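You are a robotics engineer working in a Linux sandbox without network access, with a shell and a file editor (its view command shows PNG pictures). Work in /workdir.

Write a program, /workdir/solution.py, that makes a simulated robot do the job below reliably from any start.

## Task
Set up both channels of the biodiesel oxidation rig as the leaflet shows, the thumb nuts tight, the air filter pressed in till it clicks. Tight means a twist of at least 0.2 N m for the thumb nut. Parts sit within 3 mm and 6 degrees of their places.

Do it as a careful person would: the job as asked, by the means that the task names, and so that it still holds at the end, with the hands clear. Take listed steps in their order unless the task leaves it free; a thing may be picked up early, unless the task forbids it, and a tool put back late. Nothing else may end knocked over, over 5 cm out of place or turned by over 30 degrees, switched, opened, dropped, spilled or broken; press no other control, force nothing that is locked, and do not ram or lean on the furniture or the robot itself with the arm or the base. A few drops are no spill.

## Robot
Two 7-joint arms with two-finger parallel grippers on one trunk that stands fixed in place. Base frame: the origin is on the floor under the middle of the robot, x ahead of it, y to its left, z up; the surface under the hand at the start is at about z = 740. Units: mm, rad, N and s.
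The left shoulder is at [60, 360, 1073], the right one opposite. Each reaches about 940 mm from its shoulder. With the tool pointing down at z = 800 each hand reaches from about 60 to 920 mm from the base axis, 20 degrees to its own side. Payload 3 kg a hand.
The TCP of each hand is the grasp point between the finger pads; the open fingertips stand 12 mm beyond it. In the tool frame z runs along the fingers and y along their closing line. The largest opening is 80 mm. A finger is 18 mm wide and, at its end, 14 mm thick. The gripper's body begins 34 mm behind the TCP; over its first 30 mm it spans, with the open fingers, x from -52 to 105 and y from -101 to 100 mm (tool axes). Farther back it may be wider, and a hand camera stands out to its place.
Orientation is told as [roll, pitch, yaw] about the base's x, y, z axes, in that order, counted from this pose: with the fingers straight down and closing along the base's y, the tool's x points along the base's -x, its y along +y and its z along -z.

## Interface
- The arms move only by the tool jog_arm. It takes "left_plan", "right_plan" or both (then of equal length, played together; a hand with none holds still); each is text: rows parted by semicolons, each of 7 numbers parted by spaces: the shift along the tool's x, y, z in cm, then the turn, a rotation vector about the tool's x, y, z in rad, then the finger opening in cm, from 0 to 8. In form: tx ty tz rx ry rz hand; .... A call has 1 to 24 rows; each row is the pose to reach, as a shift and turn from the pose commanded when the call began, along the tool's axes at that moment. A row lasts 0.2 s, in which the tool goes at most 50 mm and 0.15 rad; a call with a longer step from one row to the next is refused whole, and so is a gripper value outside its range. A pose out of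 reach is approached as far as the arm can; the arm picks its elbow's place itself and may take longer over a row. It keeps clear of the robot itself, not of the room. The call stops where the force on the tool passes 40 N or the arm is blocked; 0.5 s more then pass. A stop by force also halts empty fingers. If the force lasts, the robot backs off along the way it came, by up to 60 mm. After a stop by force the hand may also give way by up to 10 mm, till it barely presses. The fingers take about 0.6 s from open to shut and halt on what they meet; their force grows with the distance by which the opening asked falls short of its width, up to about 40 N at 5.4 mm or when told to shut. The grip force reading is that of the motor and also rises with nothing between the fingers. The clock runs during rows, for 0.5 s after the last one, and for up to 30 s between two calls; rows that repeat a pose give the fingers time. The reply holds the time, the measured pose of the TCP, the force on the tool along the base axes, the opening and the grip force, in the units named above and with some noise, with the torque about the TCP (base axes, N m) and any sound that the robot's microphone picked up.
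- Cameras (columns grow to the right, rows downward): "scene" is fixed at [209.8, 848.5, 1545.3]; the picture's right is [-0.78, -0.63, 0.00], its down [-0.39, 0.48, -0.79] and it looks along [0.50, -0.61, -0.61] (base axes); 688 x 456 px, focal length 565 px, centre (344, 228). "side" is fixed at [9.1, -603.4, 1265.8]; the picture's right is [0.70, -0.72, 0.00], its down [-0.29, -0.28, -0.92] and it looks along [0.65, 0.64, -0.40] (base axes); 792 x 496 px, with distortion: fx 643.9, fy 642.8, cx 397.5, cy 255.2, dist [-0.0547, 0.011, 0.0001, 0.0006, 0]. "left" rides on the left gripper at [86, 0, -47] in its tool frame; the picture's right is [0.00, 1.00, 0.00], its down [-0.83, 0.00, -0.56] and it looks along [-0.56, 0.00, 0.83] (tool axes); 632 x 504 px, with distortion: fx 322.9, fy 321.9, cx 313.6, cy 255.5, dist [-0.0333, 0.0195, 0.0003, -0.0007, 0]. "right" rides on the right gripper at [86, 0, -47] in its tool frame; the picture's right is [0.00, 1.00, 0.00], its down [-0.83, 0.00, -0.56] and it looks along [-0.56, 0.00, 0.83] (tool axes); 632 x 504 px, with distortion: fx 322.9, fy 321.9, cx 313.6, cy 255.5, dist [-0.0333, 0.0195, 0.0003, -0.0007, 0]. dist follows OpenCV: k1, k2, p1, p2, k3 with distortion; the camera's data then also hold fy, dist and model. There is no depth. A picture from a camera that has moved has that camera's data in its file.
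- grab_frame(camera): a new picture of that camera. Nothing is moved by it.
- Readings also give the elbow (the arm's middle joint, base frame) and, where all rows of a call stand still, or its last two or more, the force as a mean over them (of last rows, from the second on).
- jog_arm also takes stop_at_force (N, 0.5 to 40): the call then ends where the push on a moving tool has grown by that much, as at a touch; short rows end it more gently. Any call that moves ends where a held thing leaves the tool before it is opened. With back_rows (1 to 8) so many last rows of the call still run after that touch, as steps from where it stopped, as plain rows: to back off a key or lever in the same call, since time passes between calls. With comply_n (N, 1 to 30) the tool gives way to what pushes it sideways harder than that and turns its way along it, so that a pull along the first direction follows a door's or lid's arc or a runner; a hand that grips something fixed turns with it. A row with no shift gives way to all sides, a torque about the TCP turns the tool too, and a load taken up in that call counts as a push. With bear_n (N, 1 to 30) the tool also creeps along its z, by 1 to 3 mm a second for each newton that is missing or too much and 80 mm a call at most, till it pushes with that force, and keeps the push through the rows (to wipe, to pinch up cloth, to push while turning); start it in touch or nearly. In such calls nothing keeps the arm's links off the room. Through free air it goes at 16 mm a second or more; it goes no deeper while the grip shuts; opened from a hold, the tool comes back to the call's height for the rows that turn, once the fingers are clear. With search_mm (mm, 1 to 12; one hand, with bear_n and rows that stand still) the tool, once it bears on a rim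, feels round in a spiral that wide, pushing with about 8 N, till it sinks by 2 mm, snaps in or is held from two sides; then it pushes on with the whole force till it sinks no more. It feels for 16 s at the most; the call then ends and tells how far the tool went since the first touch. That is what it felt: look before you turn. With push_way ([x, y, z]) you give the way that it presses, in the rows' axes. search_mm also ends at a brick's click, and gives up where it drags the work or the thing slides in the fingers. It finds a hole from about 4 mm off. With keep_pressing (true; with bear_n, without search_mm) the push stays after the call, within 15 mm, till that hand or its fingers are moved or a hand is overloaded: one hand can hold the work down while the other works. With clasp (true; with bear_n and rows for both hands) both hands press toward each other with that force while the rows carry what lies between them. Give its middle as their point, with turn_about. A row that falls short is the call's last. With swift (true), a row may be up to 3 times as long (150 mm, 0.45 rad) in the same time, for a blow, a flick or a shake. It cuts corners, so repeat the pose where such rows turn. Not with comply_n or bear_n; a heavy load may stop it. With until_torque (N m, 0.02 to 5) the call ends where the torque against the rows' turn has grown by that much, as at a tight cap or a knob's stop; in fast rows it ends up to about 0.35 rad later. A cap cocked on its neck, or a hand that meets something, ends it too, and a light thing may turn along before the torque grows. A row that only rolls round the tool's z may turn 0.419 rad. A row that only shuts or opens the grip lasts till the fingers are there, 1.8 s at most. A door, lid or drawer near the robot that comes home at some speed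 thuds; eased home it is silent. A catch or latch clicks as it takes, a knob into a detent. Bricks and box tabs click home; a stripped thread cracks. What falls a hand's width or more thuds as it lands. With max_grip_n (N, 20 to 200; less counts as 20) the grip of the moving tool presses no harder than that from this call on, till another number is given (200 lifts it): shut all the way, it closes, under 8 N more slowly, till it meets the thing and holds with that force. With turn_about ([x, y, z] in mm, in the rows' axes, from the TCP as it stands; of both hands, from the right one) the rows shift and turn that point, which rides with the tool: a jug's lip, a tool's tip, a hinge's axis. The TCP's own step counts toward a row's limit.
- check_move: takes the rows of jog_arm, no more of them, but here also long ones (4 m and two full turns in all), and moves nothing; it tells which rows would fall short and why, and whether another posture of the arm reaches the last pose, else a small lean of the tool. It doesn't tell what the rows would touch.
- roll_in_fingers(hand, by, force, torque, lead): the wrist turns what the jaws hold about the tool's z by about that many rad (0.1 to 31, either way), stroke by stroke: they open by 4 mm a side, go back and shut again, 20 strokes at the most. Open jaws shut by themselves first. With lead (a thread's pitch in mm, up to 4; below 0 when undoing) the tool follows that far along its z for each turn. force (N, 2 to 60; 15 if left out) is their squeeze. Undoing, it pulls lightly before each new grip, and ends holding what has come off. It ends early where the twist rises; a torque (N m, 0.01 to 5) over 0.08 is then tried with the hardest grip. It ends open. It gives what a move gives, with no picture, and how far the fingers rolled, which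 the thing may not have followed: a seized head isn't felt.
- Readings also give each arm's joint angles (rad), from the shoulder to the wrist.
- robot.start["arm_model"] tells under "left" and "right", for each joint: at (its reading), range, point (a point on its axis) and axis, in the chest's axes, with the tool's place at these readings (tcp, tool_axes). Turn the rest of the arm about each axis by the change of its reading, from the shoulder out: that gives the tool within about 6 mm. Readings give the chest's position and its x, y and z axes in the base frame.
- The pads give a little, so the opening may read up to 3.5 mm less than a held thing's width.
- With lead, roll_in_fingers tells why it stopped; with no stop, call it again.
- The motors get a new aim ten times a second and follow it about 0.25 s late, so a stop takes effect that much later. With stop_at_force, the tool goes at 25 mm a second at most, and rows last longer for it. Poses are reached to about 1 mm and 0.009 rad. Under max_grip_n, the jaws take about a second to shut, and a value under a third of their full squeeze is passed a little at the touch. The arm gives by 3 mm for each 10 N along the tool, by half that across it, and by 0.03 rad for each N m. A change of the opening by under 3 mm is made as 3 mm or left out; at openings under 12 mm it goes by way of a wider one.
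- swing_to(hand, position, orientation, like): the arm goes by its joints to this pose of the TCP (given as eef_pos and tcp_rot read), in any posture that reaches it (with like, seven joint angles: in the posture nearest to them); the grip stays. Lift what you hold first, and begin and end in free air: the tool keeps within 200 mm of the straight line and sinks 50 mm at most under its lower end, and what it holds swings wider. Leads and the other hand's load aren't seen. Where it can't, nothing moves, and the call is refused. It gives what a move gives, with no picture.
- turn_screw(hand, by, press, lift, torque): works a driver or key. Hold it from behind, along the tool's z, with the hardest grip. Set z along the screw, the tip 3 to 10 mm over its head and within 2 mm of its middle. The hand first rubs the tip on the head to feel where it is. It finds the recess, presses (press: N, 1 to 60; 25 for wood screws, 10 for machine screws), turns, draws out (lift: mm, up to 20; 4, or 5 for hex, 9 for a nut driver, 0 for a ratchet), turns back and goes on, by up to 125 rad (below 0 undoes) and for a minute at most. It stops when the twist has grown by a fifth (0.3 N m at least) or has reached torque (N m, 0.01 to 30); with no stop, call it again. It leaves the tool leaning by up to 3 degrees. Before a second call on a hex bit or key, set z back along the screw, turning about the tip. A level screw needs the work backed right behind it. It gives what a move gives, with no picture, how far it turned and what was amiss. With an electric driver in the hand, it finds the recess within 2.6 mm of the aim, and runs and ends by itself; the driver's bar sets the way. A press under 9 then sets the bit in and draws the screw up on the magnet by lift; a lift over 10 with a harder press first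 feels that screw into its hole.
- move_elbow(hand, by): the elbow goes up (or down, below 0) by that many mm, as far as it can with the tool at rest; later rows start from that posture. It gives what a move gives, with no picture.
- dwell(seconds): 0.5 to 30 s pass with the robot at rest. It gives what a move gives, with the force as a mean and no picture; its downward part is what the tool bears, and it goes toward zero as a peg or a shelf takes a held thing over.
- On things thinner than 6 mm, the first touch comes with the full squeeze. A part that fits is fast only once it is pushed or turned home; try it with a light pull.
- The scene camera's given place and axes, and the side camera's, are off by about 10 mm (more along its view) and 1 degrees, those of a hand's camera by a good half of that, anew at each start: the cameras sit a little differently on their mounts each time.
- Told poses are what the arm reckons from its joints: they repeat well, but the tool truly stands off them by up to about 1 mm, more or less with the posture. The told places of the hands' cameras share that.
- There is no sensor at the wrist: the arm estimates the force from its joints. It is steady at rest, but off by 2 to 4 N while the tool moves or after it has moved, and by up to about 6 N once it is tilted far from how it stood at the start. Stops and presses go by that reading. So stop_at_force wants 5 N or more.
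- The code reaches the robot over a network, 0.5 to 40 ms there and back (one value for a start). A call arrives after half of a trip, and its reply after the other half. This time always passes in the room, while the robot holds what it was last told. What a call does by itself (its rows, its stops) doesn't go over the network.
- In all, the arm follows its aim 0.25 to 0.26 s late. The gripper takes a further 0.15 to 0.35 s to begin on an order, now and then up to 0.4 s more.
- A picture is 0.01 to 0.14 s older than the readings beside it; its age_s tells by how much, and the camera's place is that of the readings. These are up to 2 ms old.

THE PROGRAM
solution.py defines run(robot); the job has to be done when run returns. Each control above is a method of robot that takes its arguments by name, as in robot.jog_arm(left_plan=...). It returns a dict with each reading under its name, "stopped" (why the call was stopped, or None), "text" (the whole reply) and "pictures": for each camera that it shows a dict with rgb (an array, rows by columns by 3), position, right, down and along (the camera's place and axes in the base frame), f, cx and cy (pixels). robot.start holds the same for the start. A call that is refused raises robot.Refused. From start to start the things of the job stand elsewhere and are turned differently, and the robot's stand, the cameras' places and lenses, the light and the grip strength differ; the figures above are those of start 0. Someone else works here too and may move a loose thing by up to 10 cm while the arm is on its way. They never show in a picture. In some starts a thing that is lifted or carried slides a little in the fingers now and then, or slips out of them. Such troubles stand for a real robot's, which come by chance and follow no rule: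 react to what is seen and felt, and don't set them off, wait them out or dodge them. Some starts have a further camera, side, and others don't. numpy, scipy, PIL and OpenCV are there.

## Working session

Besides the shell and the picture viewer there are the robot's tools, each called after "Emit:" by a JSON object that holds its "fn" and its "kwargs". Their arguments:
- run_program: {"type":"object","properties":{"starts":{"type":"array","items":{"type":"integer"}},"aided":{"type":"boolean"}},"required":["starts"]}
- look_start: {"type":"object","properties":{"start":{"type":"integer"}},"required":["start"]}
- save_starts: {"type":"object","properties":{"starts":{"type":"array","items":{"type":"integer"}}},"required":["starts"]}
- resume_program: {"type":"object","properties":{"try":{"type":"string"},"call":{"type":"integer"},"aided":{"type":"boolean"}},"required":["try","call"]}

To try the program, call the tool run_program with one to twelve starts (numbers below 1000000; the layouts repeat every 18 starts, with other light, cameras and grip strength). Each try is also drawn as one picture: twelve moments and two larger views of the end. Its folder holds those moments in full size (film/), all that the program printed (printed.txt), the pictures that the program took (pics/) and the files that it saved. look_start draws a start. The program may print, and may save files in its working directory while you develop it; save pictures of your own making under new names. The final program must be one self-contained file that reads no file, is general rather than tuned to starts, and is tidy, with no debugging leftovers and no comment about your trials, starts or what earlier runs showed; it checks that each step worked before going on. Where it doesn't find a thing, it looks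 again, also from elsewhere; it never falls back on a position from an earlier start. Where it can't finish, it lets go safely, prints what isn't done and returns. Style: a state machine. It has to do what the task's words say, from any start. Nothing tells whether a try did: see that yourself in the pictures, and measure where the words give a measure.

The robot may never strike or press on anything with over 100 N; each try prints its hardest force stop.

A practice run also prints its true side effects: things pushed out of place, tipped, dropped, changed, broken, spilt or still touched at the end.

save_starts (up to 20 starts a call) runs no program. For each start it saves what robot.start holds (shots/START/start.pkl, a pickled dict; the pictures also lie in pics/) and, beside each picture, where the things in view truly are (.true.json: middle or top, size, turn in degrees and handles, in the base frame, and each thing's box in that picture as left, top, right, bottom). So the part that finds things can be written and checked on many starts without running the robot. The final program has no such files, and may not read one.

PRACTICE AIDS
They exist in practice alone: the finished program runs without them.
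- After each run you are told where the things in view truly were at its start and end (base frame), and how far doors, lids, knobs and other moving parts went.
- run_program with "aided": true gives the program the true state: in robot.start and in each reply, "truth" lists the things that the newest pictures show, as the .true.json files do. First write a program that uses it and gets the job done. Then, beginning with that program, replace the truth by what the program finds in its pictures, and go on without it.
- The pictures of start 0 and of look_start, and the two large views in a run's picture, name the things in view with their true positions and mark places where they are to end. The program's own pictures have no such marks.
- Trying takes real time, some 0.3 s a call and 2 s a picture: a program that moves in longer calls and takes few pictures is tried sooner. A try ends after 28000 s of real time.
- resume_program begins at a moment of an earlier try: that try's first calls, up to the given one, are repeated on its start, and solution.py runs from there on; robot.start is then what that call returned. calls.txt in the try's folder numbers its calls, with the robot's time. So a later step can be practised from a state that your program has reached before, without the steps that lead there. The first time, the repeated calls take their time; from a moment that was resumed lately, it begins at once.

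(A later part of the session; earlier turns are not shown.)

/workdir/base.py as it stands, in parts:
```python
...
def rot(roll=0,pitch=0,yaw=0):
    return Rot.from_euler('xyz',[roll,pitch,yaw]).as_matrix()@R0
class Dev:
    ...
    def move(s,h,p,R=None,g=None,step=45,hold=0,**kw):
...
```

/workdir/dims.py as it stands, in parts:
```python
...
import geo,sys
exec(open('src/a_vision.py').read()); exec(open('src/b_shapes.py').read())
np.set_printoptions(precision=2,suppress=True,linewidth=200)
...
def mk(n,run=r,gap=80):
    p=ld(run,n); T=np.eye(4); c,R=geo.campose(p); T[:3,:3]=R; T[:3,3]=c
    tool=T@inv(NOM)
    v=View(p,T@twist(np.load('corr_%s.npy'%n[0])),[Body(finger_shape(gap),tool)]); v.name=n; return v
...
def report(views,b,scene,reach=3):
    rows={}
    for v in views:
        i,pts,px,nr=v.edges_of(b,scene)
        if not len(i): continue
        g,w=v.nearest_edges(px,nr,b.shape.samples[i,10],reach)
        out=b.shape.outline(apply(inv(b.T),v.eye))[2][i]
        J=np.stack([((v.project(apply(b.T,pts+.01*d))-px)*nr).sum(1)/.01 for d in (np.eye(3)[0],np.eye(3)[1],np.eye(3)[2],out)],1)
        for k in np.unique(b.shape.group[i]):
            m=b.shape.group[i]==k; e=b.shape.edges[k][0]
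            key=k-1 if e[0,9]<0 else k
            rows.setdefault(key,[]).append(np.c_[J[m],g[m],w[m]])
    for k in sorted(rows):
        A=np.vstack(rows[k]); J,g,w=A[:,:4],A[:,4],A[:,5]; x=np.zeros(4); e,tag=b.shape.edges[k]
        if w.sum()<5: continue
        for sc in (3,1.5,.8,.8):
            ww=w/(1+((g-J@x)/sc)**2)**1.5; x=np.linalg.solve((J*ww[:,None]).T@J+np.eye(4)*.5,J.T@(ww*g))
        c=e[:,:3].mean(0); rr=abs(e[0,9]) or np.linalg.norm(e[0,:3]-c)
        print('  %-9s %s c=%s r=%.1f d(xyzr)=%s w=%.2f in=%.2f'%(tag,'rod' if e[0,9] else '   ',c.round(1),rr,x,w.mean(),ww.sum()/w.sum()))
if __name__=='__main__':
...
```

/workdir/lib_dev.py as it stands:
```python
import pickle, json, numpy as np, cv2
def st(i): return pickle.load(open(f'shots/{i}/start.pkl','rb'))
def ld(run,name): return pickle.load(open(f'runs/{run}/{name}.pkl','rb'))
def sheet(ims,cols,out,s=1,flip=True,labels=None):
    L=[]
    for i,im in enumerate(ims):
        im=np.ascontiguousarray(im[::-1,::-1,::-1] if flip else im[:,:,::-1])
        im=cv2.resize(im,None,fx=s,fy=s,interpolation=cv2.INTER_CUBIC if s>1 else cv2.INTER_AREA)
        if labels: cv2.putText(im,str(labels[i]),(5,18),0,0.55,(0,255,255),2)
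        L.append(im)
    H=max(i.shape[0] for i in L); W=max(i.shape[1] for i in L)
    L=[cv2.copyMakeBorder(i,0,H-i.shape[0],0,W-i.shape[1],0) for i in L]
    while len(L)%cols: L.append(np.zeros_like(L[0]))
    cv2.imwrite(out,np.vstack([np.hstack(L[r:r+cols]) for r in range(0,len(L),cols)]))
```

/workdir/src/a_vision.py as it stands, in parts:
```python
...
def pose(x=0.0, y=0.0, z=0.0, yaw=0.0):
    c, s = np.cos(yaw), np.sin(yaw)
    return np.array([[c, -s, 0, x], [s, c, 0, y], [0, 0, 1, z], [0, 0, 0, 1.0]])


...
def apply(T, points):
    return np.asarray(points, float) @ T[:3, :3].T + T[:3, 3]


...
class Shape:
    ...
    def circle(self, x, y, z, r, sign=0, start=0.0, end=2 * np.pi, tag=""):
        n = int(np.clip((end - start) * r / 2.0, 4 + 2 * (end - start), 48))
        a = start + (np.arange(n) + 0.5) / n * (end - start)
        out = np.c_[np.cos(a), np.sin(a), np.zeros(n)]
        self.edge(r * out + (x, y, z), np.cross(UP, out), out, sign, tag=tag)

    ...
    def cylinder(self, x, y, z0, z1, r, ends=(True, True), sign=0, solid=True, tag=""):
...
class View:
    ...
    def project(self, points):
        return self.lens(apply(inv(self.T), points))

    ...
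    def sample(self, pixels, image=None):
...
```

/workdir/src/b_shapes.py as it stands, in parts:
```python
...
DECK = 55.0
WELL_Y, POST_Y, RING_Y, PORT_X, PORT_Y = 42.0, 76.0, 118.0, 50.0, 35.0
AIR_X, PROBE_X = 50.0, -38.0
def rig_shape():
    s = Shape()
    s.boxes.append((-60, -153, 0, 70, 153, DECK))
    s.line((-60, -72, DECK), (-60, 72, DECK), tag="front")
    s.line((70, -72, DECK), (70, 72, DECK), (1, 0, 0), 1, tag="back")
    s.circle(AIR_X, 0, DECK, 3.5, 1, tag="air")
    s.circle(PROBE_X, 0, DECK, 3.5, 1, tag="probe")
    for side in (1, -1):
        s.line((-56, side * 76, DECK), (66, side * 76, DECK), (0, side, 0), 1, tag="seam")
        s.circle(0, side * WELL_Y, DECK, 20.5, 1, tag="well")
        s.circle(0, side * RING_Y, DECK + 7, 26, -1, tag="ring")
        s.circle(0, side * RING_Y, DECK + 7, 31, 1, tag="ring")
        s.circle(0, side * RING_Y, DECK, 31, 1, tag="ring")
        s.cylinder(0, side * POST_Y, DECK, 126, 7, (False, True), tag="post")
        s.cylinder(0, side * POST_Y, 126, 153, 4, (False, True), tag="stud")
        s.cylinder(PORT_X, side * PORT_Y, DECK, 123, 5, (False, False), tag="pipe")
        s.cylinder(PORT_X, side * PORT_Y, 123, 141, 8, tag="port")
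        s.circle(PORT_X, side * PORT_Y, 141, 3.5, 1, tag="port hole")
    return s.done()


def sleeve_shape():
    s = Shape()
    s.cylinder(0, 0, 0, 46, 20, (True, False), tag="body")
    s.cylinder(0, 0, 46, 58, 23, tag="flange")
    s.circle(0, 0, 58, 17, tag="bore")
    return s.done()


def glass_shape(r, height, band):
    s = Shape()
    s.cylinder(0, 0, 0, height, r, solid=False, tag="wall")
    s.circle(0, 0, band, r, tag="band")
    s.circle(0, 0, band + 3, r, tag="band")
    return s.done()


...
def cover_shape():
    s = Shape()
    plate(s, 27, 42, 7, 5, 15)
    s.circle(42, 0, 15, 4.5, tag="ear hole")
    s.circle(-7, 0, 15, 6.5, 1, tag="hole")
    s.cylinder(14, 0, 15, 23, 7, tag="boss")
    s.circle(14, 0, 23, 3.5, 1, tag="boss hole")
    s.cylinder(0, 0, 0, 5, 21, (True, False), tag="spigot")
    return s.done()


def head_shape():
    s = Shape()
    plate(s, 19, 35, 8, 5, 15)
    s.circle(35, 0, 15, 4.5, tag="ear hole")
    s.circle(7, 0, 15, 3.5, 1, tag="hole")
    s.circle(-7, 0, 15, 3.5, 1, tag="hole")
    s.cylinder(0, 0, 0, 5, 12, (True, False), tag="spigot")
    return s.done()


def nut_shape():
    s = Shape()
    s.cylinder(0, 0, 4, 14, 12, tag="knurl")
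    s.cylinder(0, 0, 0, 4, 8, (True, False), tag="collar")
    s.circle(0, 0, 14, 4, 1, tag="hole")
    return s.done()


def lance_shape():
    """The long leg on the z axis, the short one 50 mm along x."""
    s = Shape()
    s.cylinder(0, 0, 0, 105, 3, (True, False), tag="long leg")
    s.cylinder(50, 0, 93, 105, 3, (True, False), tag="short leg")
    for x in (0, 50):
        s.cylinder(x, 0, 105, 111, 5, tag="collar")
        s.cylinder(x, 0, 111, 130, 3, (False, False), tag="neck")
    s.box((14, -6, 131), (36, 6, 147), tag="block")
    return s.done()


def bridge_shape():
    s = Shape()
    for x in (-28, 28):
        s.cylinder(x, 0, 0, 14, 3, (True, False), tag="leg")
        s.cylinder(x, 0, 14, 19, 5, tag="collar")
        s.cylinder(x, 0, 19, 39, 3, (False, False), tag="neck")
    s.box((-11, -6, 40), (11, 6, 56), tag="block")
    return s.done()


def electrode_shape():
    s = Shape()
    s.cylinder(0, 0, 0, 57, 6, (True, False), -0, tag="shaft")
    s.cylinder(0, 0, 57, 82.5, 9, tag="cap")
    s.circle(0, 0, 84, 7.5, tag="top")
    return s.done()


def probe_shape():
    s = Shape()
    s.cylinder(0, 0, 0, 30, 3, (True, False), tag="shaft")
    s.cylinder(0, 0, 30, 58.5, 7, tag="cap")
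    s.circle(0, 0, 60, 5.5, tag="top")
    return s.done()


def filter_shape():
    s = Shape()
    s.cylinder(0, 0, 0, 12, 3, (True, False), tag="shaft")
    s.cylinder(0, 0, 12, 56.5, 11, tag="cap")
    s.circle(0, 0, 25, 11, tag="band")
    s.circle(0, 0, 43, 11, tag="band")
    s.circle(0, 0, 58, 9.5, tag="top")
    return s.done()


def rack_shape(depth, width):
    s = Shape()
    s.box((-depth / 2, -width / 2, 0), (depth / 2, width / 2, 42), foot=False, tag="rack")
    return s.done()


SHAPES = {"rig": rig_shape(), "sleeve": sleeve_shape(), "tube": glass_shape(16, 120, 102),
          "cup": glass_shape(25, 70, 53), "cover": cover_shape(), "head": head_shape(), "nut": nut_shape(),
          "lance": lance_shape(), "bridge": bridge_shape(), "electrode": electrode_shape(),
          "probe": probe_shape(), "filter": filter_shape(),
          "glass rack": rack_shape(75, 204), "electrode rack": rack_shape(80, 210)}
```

View /workdir/v/a.png

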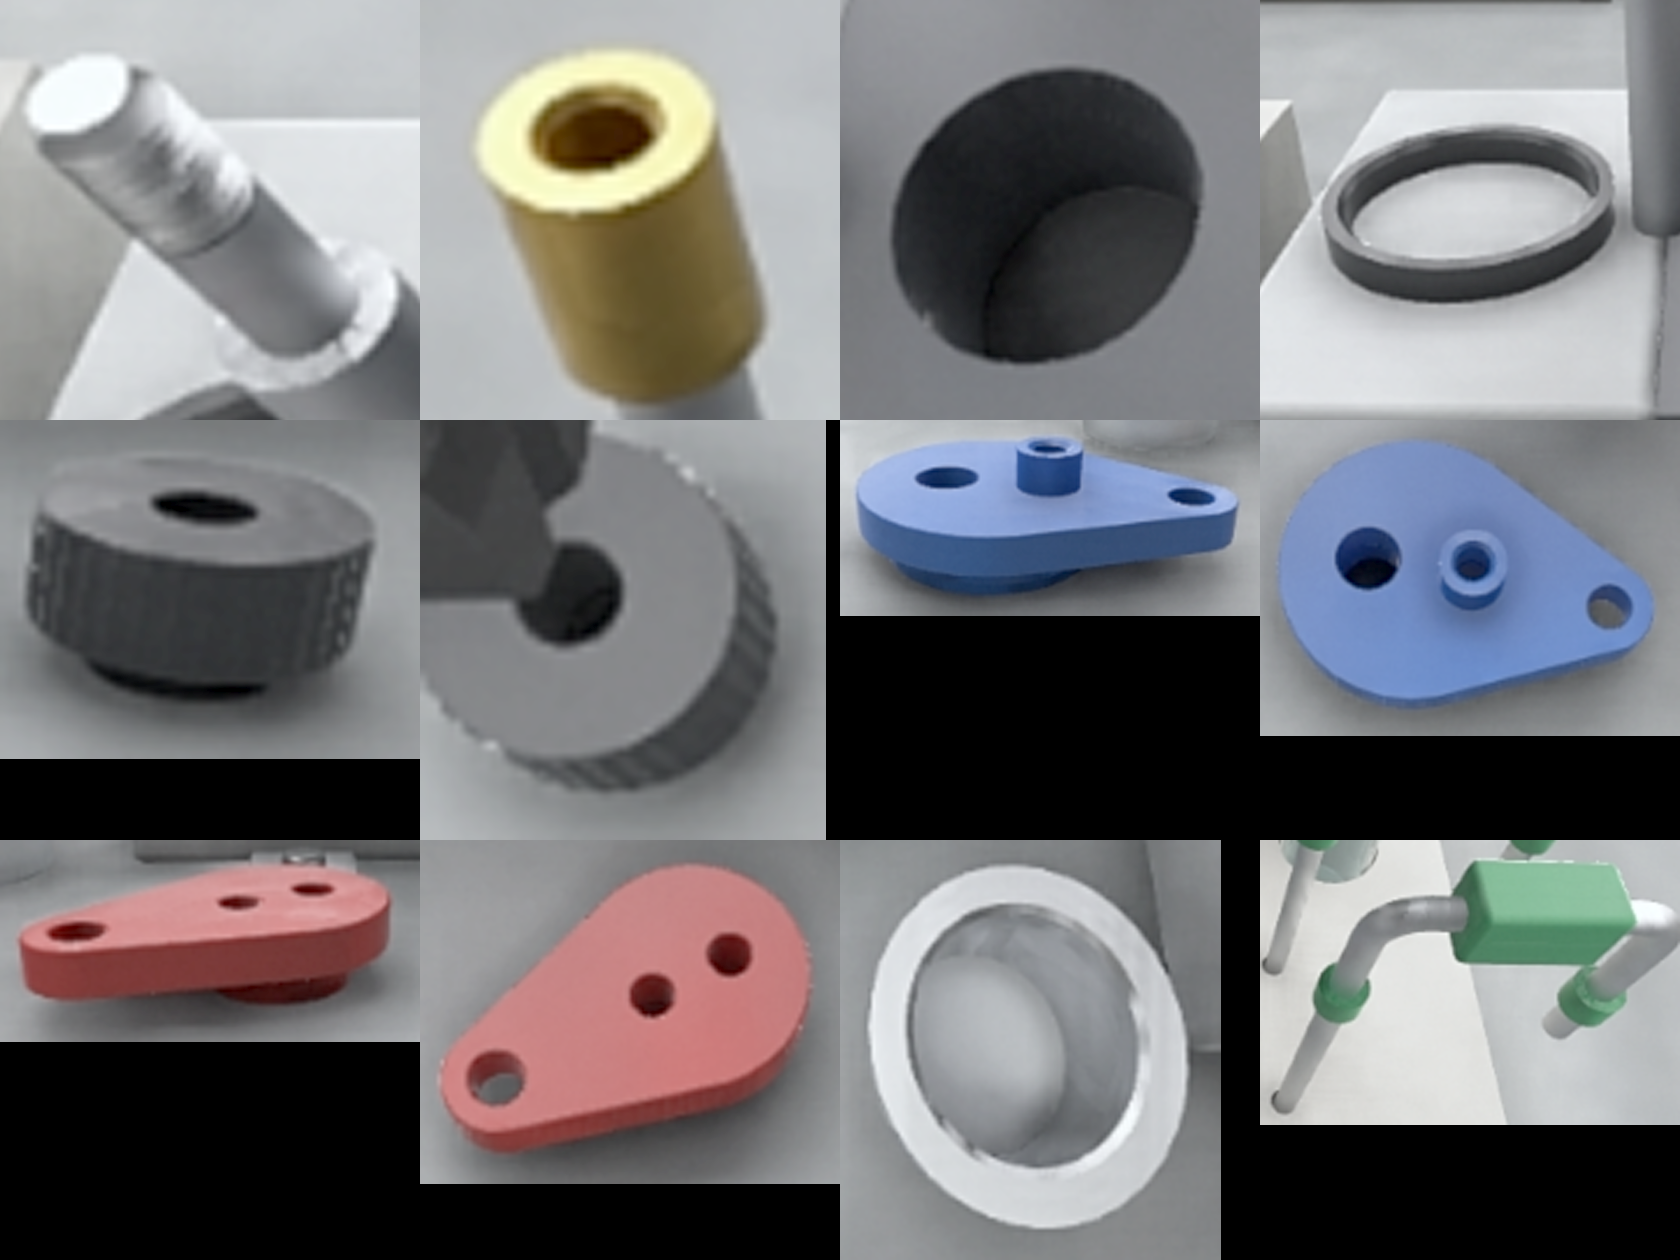

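```bash
cd /workdir; python3 - <<'E'
s=open('src/b_shapes.py').read()
R=[('42.0, 76.0, 118.0','42.0, 77.0, 117.0'),('AIR_X, 0, DECK, 3.5','AIR_X, 0, DECK, 3.0'),('PROBE_X, 0, DECK, 3.5','PROBE_X, 0, DECK, 2.3'),
('(-56, side * 76, DECK), (66, side * 76, DECK)','(-56, side * 76, DECK - 0.6), (66, side * 76, DECK - 0.6)'),
('DECK, 20.5, 1','DECK, 20.4, 1'),('DECK + 7, 26, -1','DECK + 7, 25.6, -1'),('DECK + 7, 31, 1','DECK + 8, 30, 1'),
('''DECK, 31, 1, tag="ring")''','''DECK, 30, 1, tag="ring")
        s.circle(0, side * RING_Y, DECK, 25.6, -1, tag="ring")
        for a in np.linspace(0, 2 * np.pi, 40, endpoint=False):
            s.cylinders.append((27.8 * np.cos(a), side * RING_Y + 27.8 * np.sin(a), DECK, DECK + 7.5, 2.4))'''),
('DECK, 126, 7,','DECK, 125, 6.5,'),('126, 153, 4, (False, True), tag="stud")','125, 151.2, 4, (False, False), tag="stud")\n        s.circle(0, side * POST_Y, 152.3, 3.1, tag="stud top")'),
('123, 141, 8,','123.4, 141.4, 7.4,'),('141, 3.5, 1','140.8, 3.2, 1'),('DECK, 123, 5','DECK, 123.4, 4.9'),
('0, 0, 58, 17, tag="bore"','0, 0, 58, 17.5, tag="bore"'),('s.cylinder(0, 0, 0, 46, 20,','s.cylinder(0, 0, 1, 46, 20,'),
('27, 42, 7, 5, 15','26.9, 40, 8.9, 6, 15'),('s.circle(42, 0, 15, 4.5','s.circle(40, 0, 15, 4.4'),('-7, 0, 15, 6.5','-9, 0, 15, 6.3'),('14, 0, 15, 23, 7','12, 0, 15, 23, 6.4'),('14, 0, 23, 3.5','12, 0, 23, 3.3'),('0, 0, 0, 5, 21','0, 0, 0, 6, 21'),
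('19, 35, 8, 5, 15','18.9, 35, 8.9, 6, 15'),('35, 0, 15, 4.5','35, 0, 15, 4.4'),('7, 0, 15, 3.5','7, 0, 15, 3.35'),('0, 0, 0, 5, 12','0, 0, 0, 6, 12'),('4, 14, 12,','4, 14, 13,'),
('0, 0, 0, 105, 3','0, 0, 0, 105, 2.9'),('50, 0, 93, 105, 3','50, 0, 93, 105, 2.9'),('105, 111, 5','105, 111.5, 4.85'),('111, 130, 3','111.5, 130, 2.9'),('(14, -6, 131), (36, 6, 147)','(14, -5.8, 132.6), (36, 5.8, 146.8)'),
('14, 19, 5','14, 20, 4.85'),('19, 39, 3','20, 39, 2.8'),('(-11, -6, 40), (11, 6, 56)','(-11.7, -5.8, 41.5), (11.7, 5.8, 55.6)'),
('0, 57, 6, (True, False), -0,','0, 58, 5.9, (True, False),'),('57, 82.5, 9','58, 82.5, 8.9'),('0, 0, 0, 30, 3,','0, 0, 0, 30, 2,'),('56.5, 11','56, 11'),('25, 11, tag','26, 11, tag'),('43, 11, tag','44, 11, tag'),('58, 9.5','58, 9'),
('glass_shape(25, 70, 53)','glass_shape(24.9, 70, 53.7)'),('glass_shape(16, 120, 102)','glass_shape(15.9, 120, 102)'),('rack_shape(75, 204)','rack_shape(76, 204)')]
for a,b in R:
    assert a in s,a
    s=s.replace(a,b)
open('src/b_shapes.py','w').write(s)
E
python3 dims.py rig cover head cup tube| sed 's/d(xyzr)=//; s/  */ /g' | awk '{print}' | grep -E '^(rig|cover|head|cup|tube|sleeve|nut)| (ring|stud|ear|hole|boss|round|band|wall) ' | head -70
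cat > t5.py <<'E'
def run(robot):
    D=Dev(robot); h='left'
    X0,Y0=726.3,126.7
    D.move('right',(500,-350,1050),rot())
    def touch(a,b):
        D.move(h,a,rot(),0)
        o=D.move(h,b,rot(),0,step=10,stop_at_force=5)
        p=np.array(o[h+'_eef_pos'])
        print('RES post top at tool',np.round([p[0]-X0,Y0-p[1],p[2]-892.3],1),bool(o['stopped']))
        D.move(h,a,rot(),0)
    D.say=lambda h:None
    D.move(h,(726,187,950),rot(),0,hold=3)
    for tx,ty in [(0,-60),(0,-95),(0,-103),(16,-60),(-16,-60),(-25,-60)]:
        touch((X0+tx,Y0-ty,868),(X0+tx,Y0-ty,828))
    D.move(h,(X0-45,187,868))
    for z in (850,835,820,810): touch((X0-45,187,z),(X0-10,187,z))
    D.move(h,(X0-45,187,868)); D.move(h,(X0+40,187,868))
    for z in (850,825): touch((X0+40,192,z),(X0+10,192,z))
    D.move(h,(X0+40,187,868)); D.move(h,(X0-40,187,868))
    for tx,ty in [(-41,-26),(-41,-19),(-41,0),(-54,0),(-62,0)]:
        touch((X0+tx,Y0-ty,868),(X0+tx,Y0-ty,822))
    D.move(h,(X0-62,Y0,920)); D.move(h,(X0+86,Y0,920))
    for tx,ty in [(86,0),(100,0),(112,0),(90,-19),(78,0)]:
        touch((X0+tx,Y0-ty,868),(X0+tx,Y0-ty,822))
    D.move(h,(X0+78,Y0,950))
E
cat base.py t5.py > solution.py
```

```text
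rig [725.45 51.13 740. 0. 0. -0. ] 0.89 12024.0
sleeve [665.54 244.67 740. 0. 0. 0. ] 0.87 3031.0
sleeve2 [ 684.81 -131.45 740. 0. 0. 0. ] 0.9 1773.0
cup [671.93 423.04 740. 0. 0. 0. ] 0.75 1865.0
cup2 [ 603.36 -290.92 740. 0. 0. 0. ] 0.75 759.0
tube [775.21 347.93 745.11 -0. 0.01 -0. ] 0.66 1375.0
tube2 [775.31 408.07 745.03 -0. 0.01 -0. ] 0.67 1259.0
cover [583.73 292.01 740. -0. -0. -1.78] 0.94 2767.0
cover2 [ 603.72 -198.79 740. 0. 0. 1.97] 0.88 1520.0
head [593.83 171.28 740. 0. 0. 2.08] 0.9 3098.0
head2 [553.56 -80.14 740. 0. 0. -1.28] 0.83 1660.0
nut [575.59 109.29 740. 0. 0. 0. ] 0.94 1387.0
nut2 [596.38 32.96 740. 0. 0. 0. ] 0.94 1276.0
rig
 ring c=[ -0. 117. 62.] r=25.6 [-0.1 -0.03 0.01 0.02] w=0.77 in=0.48
 ring c=[ -0. 117. 63.] r=30.0 [-0.07 0.01 -0.2 -0.04] w=0.89 in=0.72
 ring c=[ -0. 117. 55.] r=30.0 [-0.07 0.04 0.22 -0.09] w=1.00 in=0.92
 ring c=[ -0. 117. 55.] r=25.6 [-0.02 0.01 0.11 -0.02] w=1.00 in=0.93
 stud rod c=[ 0. 77. 138.1] r=4.0 [ 0.02 0.07 -0. -0.07] w=0.98 in=0.79
 stud top c=[ -0. 77. 152.3] r=3.1 [-0.06 0.01 0.23 -0.11] w=0.97 in=0.85
 ring c=[ -0. -117. 62.] r=25.6 [-0.08 -0. -0.27 -0.02] w=0.74 in=0.53
 ring c=[ -0. -117. 63.] r=30.0 [-0.07 -0.01 -0.12 -0.06] w=0.84 in=0.71
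 ring c=[ -0. -117. 55.] r=30.0 [-0.12 -0.09 0.19 -0.15] w=0.99 in=0.92
 ring c=[ -0. -117. 55.] r=25.6 [-0.05 -0.04 0.13 -0.06] w=0.99 in=0.93
 stud rod c=[ 0. -77. 138.1] r=4.0 [ 0.04 0.01 0. -0.09] w=0.97 in=0.72
 stud top c=[ -0. -77. 152.3] r=3.1 [-0. 0.04 0.14 -0.09] w=0.98 in=0.84
cover
 round c=[-11.8 -0. 6. ] r=33.5 [ 0.18 -0.06 1.06 -0.11] w=0.99 in=0.85
 ear c=[47.2 0. 6. ] r=7.7 [-0. -0.09 1.18 -0.1 ] w=1.00 in=0.88
 round c=[-11.8 -0. 15. ] r=33.5 [ 0.01 0.01 -0.11 -0.05] w=0.99 in=0.92
 ear c=[47.2 0. 15. ] r=7.7 [ 0.07 0.03 -0.06 -0.13] w=1.00 in=0.90
 ear hole c=[40. -0. 15.] r=4.4 [ 0.04 -0.01 0.01 -0.08] w=1.00 in=0.89
 hole c=[-9. 0. 15.] r=6.3 [-0.01 -0.03 0. 0.01] w=1.00 in=0.91
 boss rod c=[12. 0. 19.] r=6.4 [-0.02 -0.02 -0. -0.1 ] w=0.97 in=0.65
 boss c=[12. 0. 15.] r=6.4 [ 0.05 -0.06 0.2 0.04] w=1.00 in=0.90
 boss c=[12. 0. 23.] r=6.4 [-0.02 -0.04 0.01 0.1 ] w=0.95 in=0.81
 boss hole c=[12. -0. 23.] r=3.3 [-0.04 0.09 -0.48 -0.07] w=1.00 in=0.69
head
 round c=[-9.7 0. 6. ] r=23.2 [ 0.13 0.07 0.93 -0.28] w=0.99 in=0.78
 ear c=[41.7 -0. 6. ] r=8.8 [-0.08 0.22 1.23 -0.19] w=1.00 in=0.89
 round c=[-9.7 0. 15. ] r=23.2 [-0.01 -0.01 -0.09 -0.08] w=1.00 in=0.86
 ear c=[41.7 -0. 15. ] r=8.8 [-0.04 0.01 -0.17 -0.11] w=1.00 in=0.82
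 ear hole c=[35. -0. 15.] r=4.4 [ 0.02 0.01 -0.05 0.06] w=1.00 in=0.84
 hole c=[ 7. -0. 15.] r=3.3 [-0.01 0.02 -0.06 0.01] w=1.00 in=0.92
 hole c=[-7. -0. 15.] r=3.4 [-0.03 0.02 -0.07 0.01] w=1.00 in=0.92
cup
 wall rod c=[ 0. 0. 35.] r=24.9 [-0.1 0.05 0. 0.07] w=0.86 in=0.47
 wall c=[-0. 0. 0.] r=24.9 [ 0.22 0.22 0.23 -0.25] w=0.73 in=0.61
 wall c=[-0. 0. 70.] r=24.9 [-0.02 -0.26 -0.4 -0.15] w=0.89 in=0.59
 band c=[-0. 0. 53.7] r=24.9 [-0.12 -0.2 0.18 0.16] w=0.81 in=0.64
 band c=[-0. 0. 56.7] r=24.9 [-0.11 -0.09 0.21 0.16] w=0.84 in=0.69
tube
 wall rod c=[ 0. 0. 60.] r=15.9 [-0.02 -0.02 0. -0.16] w=0.97 in=0.57
 wall c=[ -0. 0. 120.] r=15.9 [ 0.03 -0.03 0.12 -0.1 ] w=0.97 in=0.67
 band c=[ -0. 0. 102.] r=15.9 [-0.04 -0.11 0.13 -0.26] w=0.61 in=0.31
 band c=[ -0. 0. 105.] r=15.9 [-0.32 -0.14 -0.19 0.36] w=0.78 in=0.66
```

Emit:
{"fn": "run_program", "kwargs": {"starts": [13]}}

```text
start 13: the program ran to its end; ended at 88 s after 76 calls; force stops 3, the hardest at 54 N; side effects: none; picture: runs/006_start13/film.png
truly, at the start (base frame, mm): heat sleeve middle [665.0, 243.0, 769.0], turned -82.0 degrees; reaction tube middle [775.0, 407.0, 806.0], turned -90.0 degrees; measuring cup middle [671.0, 421.0, 775.0], turned -60.0 degrees; cup cover middle [581.0, 280.0, 752.0], turned -102.0 degrees; tube head middle [587.0, 181.0, 747.0], turned 119.0 degrees; air lance middle [780.0, 300.0, 817.0], turned 0.0 degrees; electrode middle [757.0, -160.0, 788.0], turned -90.0 degrees; vapour bridge middle [807.0, -190.0, 796.0], turned -90.0 degrees; heat sleeve middle [685.0, -133.0, 769.0], turned -97.0 degrees; reaction tube middle [775.0, 347.0, 806.0], turned -90.0 degrees; measuring cup middle [603.0, -292.0, 775.0], turned -99.0 degrees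; cup cover middle [599.0, -190.0, 752.0], turned 113.0 degrees; tube head middle [557.0, -94.0, 747.0], turned -74.0 degrees; air lance middle [780.0, 258.0, 817.0], turned 0.0 degrees; electrode middle [757.0, -210.0, 788.0], turned -90.0 degrees; vapour bridge middle [807.0, -290.0, 796.0], turned -90.0 degrees
truly, at the end (base frame, mm): heat sleeve middle [665.0, 243.0, 769.0], turned -82.0 degrees; reaction tube middle [775.0, 407.0, 806.0], turned -90.0 degrees; measuring cup middle [671.0, 421.0, 775.0], turned -60.0 degrees; cup cover middle [581.0, 280.0, 752.0], turned -102.0 degrees; tube head middle [587.0, 181.0, 747.0], turned 119.0 degrees; air lance middle [780.0, 300.0, 817.0], turned 0.0 degrees; electrode middle [757.0, -160.0, 788.0], turned -90.0 degrees; vapour bridge middle [807.0, -190.0, 796.0], turned -90.0 degrees; heat sleeve middle [685.0, -133.0, 769.0], turned -97.0 degrees; reaction tube middle [775.0, 347.0, 806.0], turned -90.0 degrees; measuring cup middle [603.0, -292.0, 775.0], turned -99.0 degrees; cup cover middle [599.0, -190.0, 752.0], turned 113.0 degrees; tube head middle [557.0, -94.0, 747.0], turned -74.0 degrees; air lance middle [779.0, 261.0, 817.0], turned 7.0 degrees; electrode middle [757.0, -210.0, 788.0], turned -90.0 degrees; vapour bridge middle [807.0, -290.0, 796.0], turned -90.0 degrees
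t 1.6 right [500.1, -350.2, 1050.1] [0.003, 0.0, 0.002] F [-0.6, 0.7, 0.4] T [-0.16, -0.08, -0.05] gap 80.0 0.1 stop None [] []
RES post top at tool [  0.4 -60.2 -34.1] True
RES post top at tool [ -0.1 -95.7 -34.7] True
RES post top at tool [   0.  -103.9  -53.2] True
RES post top at tool [ 16.9 -60.3 -34.6] True
RES post top at tool [-14.5 -60.  -34.4] True
RES post top at tool [-24.8 -59.7 -64.5] False
RES post top at tool [-23.  -60.6 -43.2] True
RES post top at tool [-22.8 -60.3 -57.8] True
RES post top at tool [-25.5 -60.6 -73.2] True
RES post top at tool [-38.9 -59.6 -81.7] True
RES post top at tool [ 34.7 -63.7 -36.7] True
RES post top at tool [ 42.5 -65.4 -37.2] True
RES post top at tool [-40.7 -26.4 -70. ] False
RES post top at tool [-40.2 -18.7 -44.9] True
RES post top at tool [-40.5   0.7 -44.8] True
RES post top at tool [-53.6   0.3 -44.4] True
RES post top at tool [-62.1  -0.2 -70.1] False
RES post top at tool [ 86.1  -0.1 -52.2] True
RES post top at tool [ 99.8  -0.4 -53.1] True
RES post top at tool [106.7  -1.1 -41.8] False
RES post top at tool [ 89.9 -19.3 -70.2] False
RES post top at tool [ 77.7   0.3 -58.5] True
```

```bash
cd /workdir; python3 - <<'E'
s=open('src/b_shapes.py').read()
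s=s.replace('26.9, 40, 8.9, 6, 15','26.85, 40, 8.85, 7, 15').replace('18.9, 35, 8.9, 6, 15','18.85, 35, 8.85, 7, 15').replace('0, 0, 0, 6, 21','0, 0, 0, 7, 21').replace('0, 0, 0, 6, 12','0, 0, 0, 7, 12').replace('12, 0, 23, 3.3','12, 0, 22.6, 3.25')
open('src/b_shapes.py','w').write(s)
E
cat > col.py <<'E'
from dims import *
import collections
A=collections.defaultdict(list)
def balanced(rgb):
    im=cv2.GaussianBlur(rgb.astype(np.float32),(0,0),1.0); px=im[::4,::4].reshape(-1,3)
    g=np.ones(3)
    for tol in (.25,.1,.06):
        q=px/g; m=(np.ptp(q,axis=1)<tol*q.max(1))&(q.max(1)>60)&(q.max(1)<235); g=np.median(px[m]/px[m].mean(1,keepdims=True),0)
    return (im/g).astype(np.float32),g
for i in range(18):
    d=st(i)
    for c in ('left','right'):
        p=d['pictures'][c]; im,g=balanced(p['rgb']); hsv=cv2.cvtColor(im,cv2.COLOR_RGB2HSV)
        A['gain'].append(g)
        for t in json.load(open(f'shots/{i}/pics/000_{c}.true.json'))['things']:
            l,tp,r_,b=t['box']; q=hsv[max(tp,0):b,max(l,0):r_].reshape(-1,3)
            if len(q)<200 or l<=0 or r_>=631: continue
            k=t['name']; fr={'air lance':.04,'vapour bridge':.12}.get(k,.35)
            q=q[q[:,1]>=np.quantile(q[:,1],1-fr)]; h=q[:,0]
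            if k=='tube head': h=(h+180)%360-180
            A[k].append([np.median(h),np.median(q[:,1]),np.median(q[:,2])])
for k,v in A.items(): print(k,len(v),np.percentile(v,[0,10,50,90,100],axis=0).T.tolist().__repr__()[:0],*np.percentile(v,[0,10,50,90,100],axis=0).T)
for n,k,pt in [('R00','probe',(-7,0,45)),('R00','probe',(0,0,60)),('R00','filter',(-11,0,35)),('R00','electrode',(-9,0,70)),('R00','electrode',(0,0,84)),('L05','rig',(43,35,132)),('L08','nut',(8,0,14)),('L08','nut',(30,0,0)),('L16','nut',(8,0,14)),('L16','nut',(30,0,0))]:
    S,VT=pickle.load(open('fit13.pkl','rb')); v=mk(n); v.T=VT[n]; hsv=cv2.cvtColor(balanced(v.rgb)[0],cv2.COLOR_RGB2HSV); print(k,v.sample(v.project(apply(S[k][1],[pt])),hsv))
E
python3 col.py; python3 -c "
from lib_dev import *
sheet([st(i)['pictures'][c]['rgb'][:420] for i,c in ((1,'right'),(5,'right'),(10,'left'),(17,'left'),(16,'right'),(9,'left'))],3,'v/a.png')"
```

```text
Traceback (most recent call last):
  File "/workdir/col.py", line 16, in <module>
    l,tp,r_,b=t['box']; q=hsv[max(tp,0):b,max(l,0):r_].reshape(-1,3)
              ~^^^^^^^
KeyError: 'box'
```

View /workdir/v/a.png

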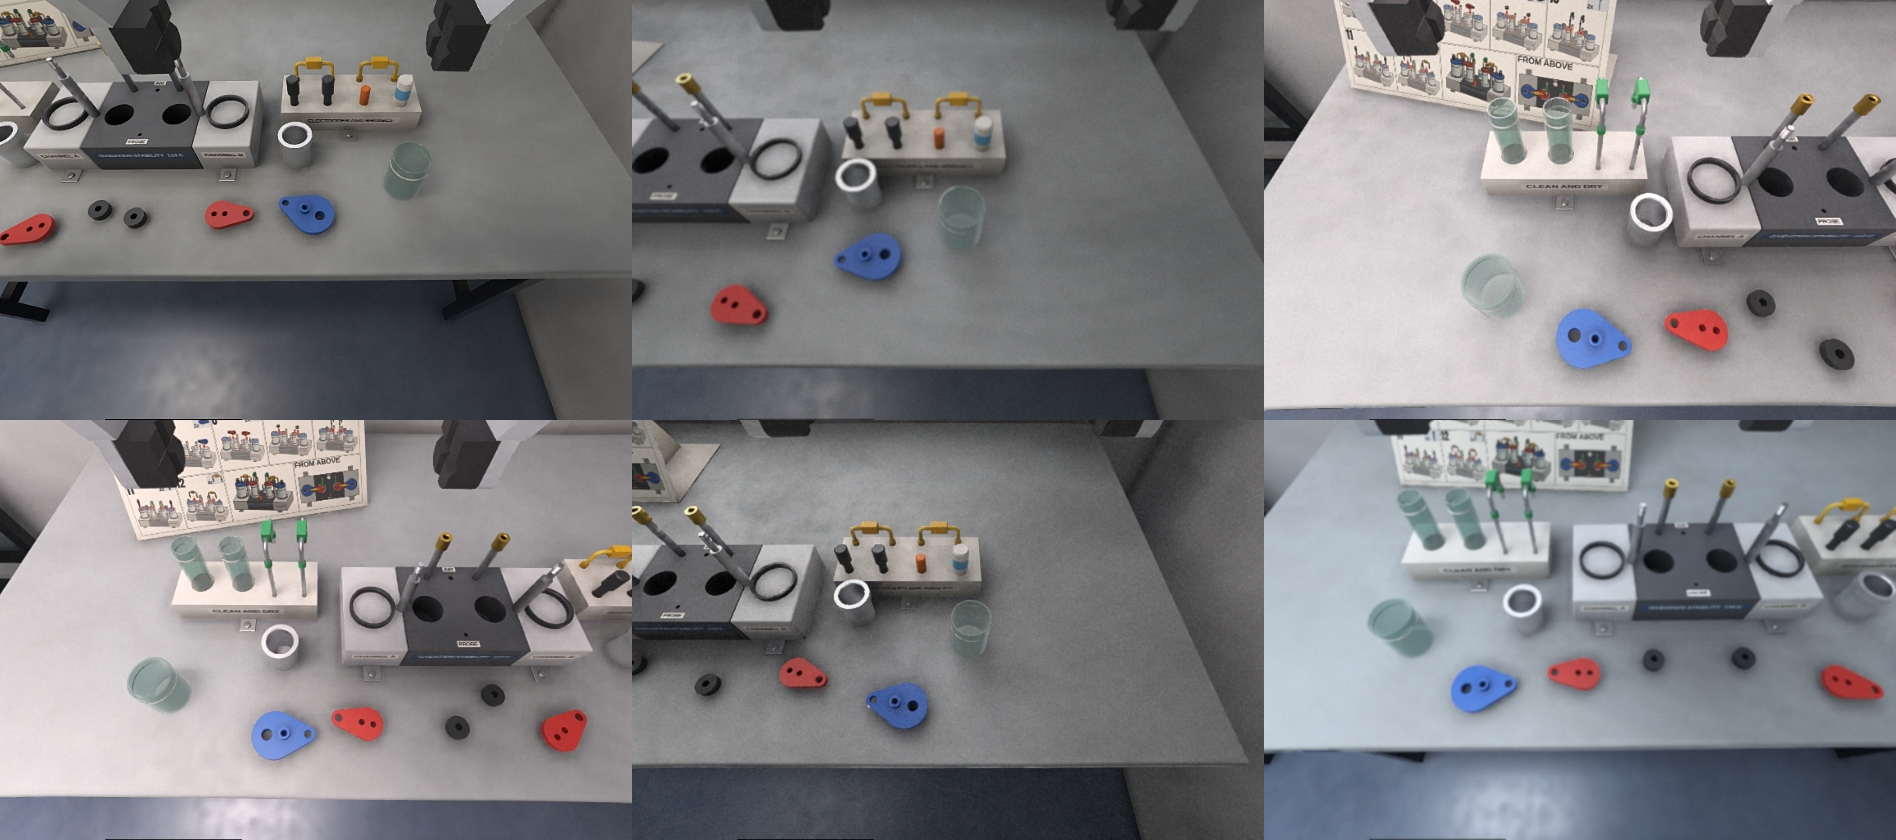

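```bash
cd /workdir && ls -la && wc -l src/*.py *.py
```

```text
total 140
drwxr-xr-x  8 agent agent  4096 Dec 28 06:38 .
drwxr-xr-x 22 root  root   4096 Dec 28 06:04 ..
-rw-r--r--  1 agent agent  2109 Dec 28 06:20 ba.py
-rw-r--r--  1 agent agent  1621 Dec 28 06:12 base.py
-rw-r--r--  1 agent agent  1647 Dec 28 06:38 col.py
-rw-r--r--  1 agent agent   176 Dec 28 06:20 corr_L.npy
-rw-r--r--  1 agent agent   176 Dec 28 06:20 corr_R.npy
-rw-r--r--  1 agent agent  3742 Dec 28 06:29 dims.py
-rw-r--r--  1 agent agent 10426 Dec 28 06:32 fit13.pkl
-rw-r--r--  1 agent agent  1231 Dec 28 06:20 geo.py
-rw-r--r--  1 agent agent 26480 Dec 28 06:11 layouts.txt
-rw-r--r--  1 agent agent   820 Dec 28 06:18 lib_dev.py
-rw-r--r--  1 agent agent  1286 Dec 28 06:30 ov.py
drwxr-xr-x  2 agent agent  4096 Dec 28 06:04 pics
drwxr-xr-x  7 agent agent  4096 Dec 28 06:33 runs
drwxr-xr-x 20 agent agent  4096 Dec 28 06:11 shots
-rw-r--r--  1 agent agent  2763 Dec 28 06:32 solution.py
drwxr-xr-x  2 agent agent  4096 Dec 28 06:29 src
drwxr-xr-x  3 agent agent  4096 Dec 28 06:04 start0
-rw-r--r--  1 agent agent   417 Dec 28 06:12 t1.py
-rw-r--r--  1 agent agent  1596 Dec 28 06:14 t2.py
-rw-r--r--  1 agent agent   453 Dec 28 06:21 t3.py
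-rw-r--r--  1 agent agent  1803 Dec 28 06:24 t4.py
-rw-r--r--  1 agent agent  1142 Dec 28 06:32 t5.py
-rw-r--r--  1 agent agent  2946 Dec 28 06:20 tri.py
drwxr-xr-x  2 agent agent  4096 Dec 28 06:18 v
  346 src/a_vision.py
  153 src/b_shapes.py
   42 ba.py
   32 base.py
   24 col.py
   54 dims.py
   26 geo.py
   14 lib_dev.py
   18 ov.py
   57 solution.py
    8 t1.py
   18 t2.py
    8 t3.py
   39 t4.py
   25 t5.py
   52 tri.py
  916 total
```

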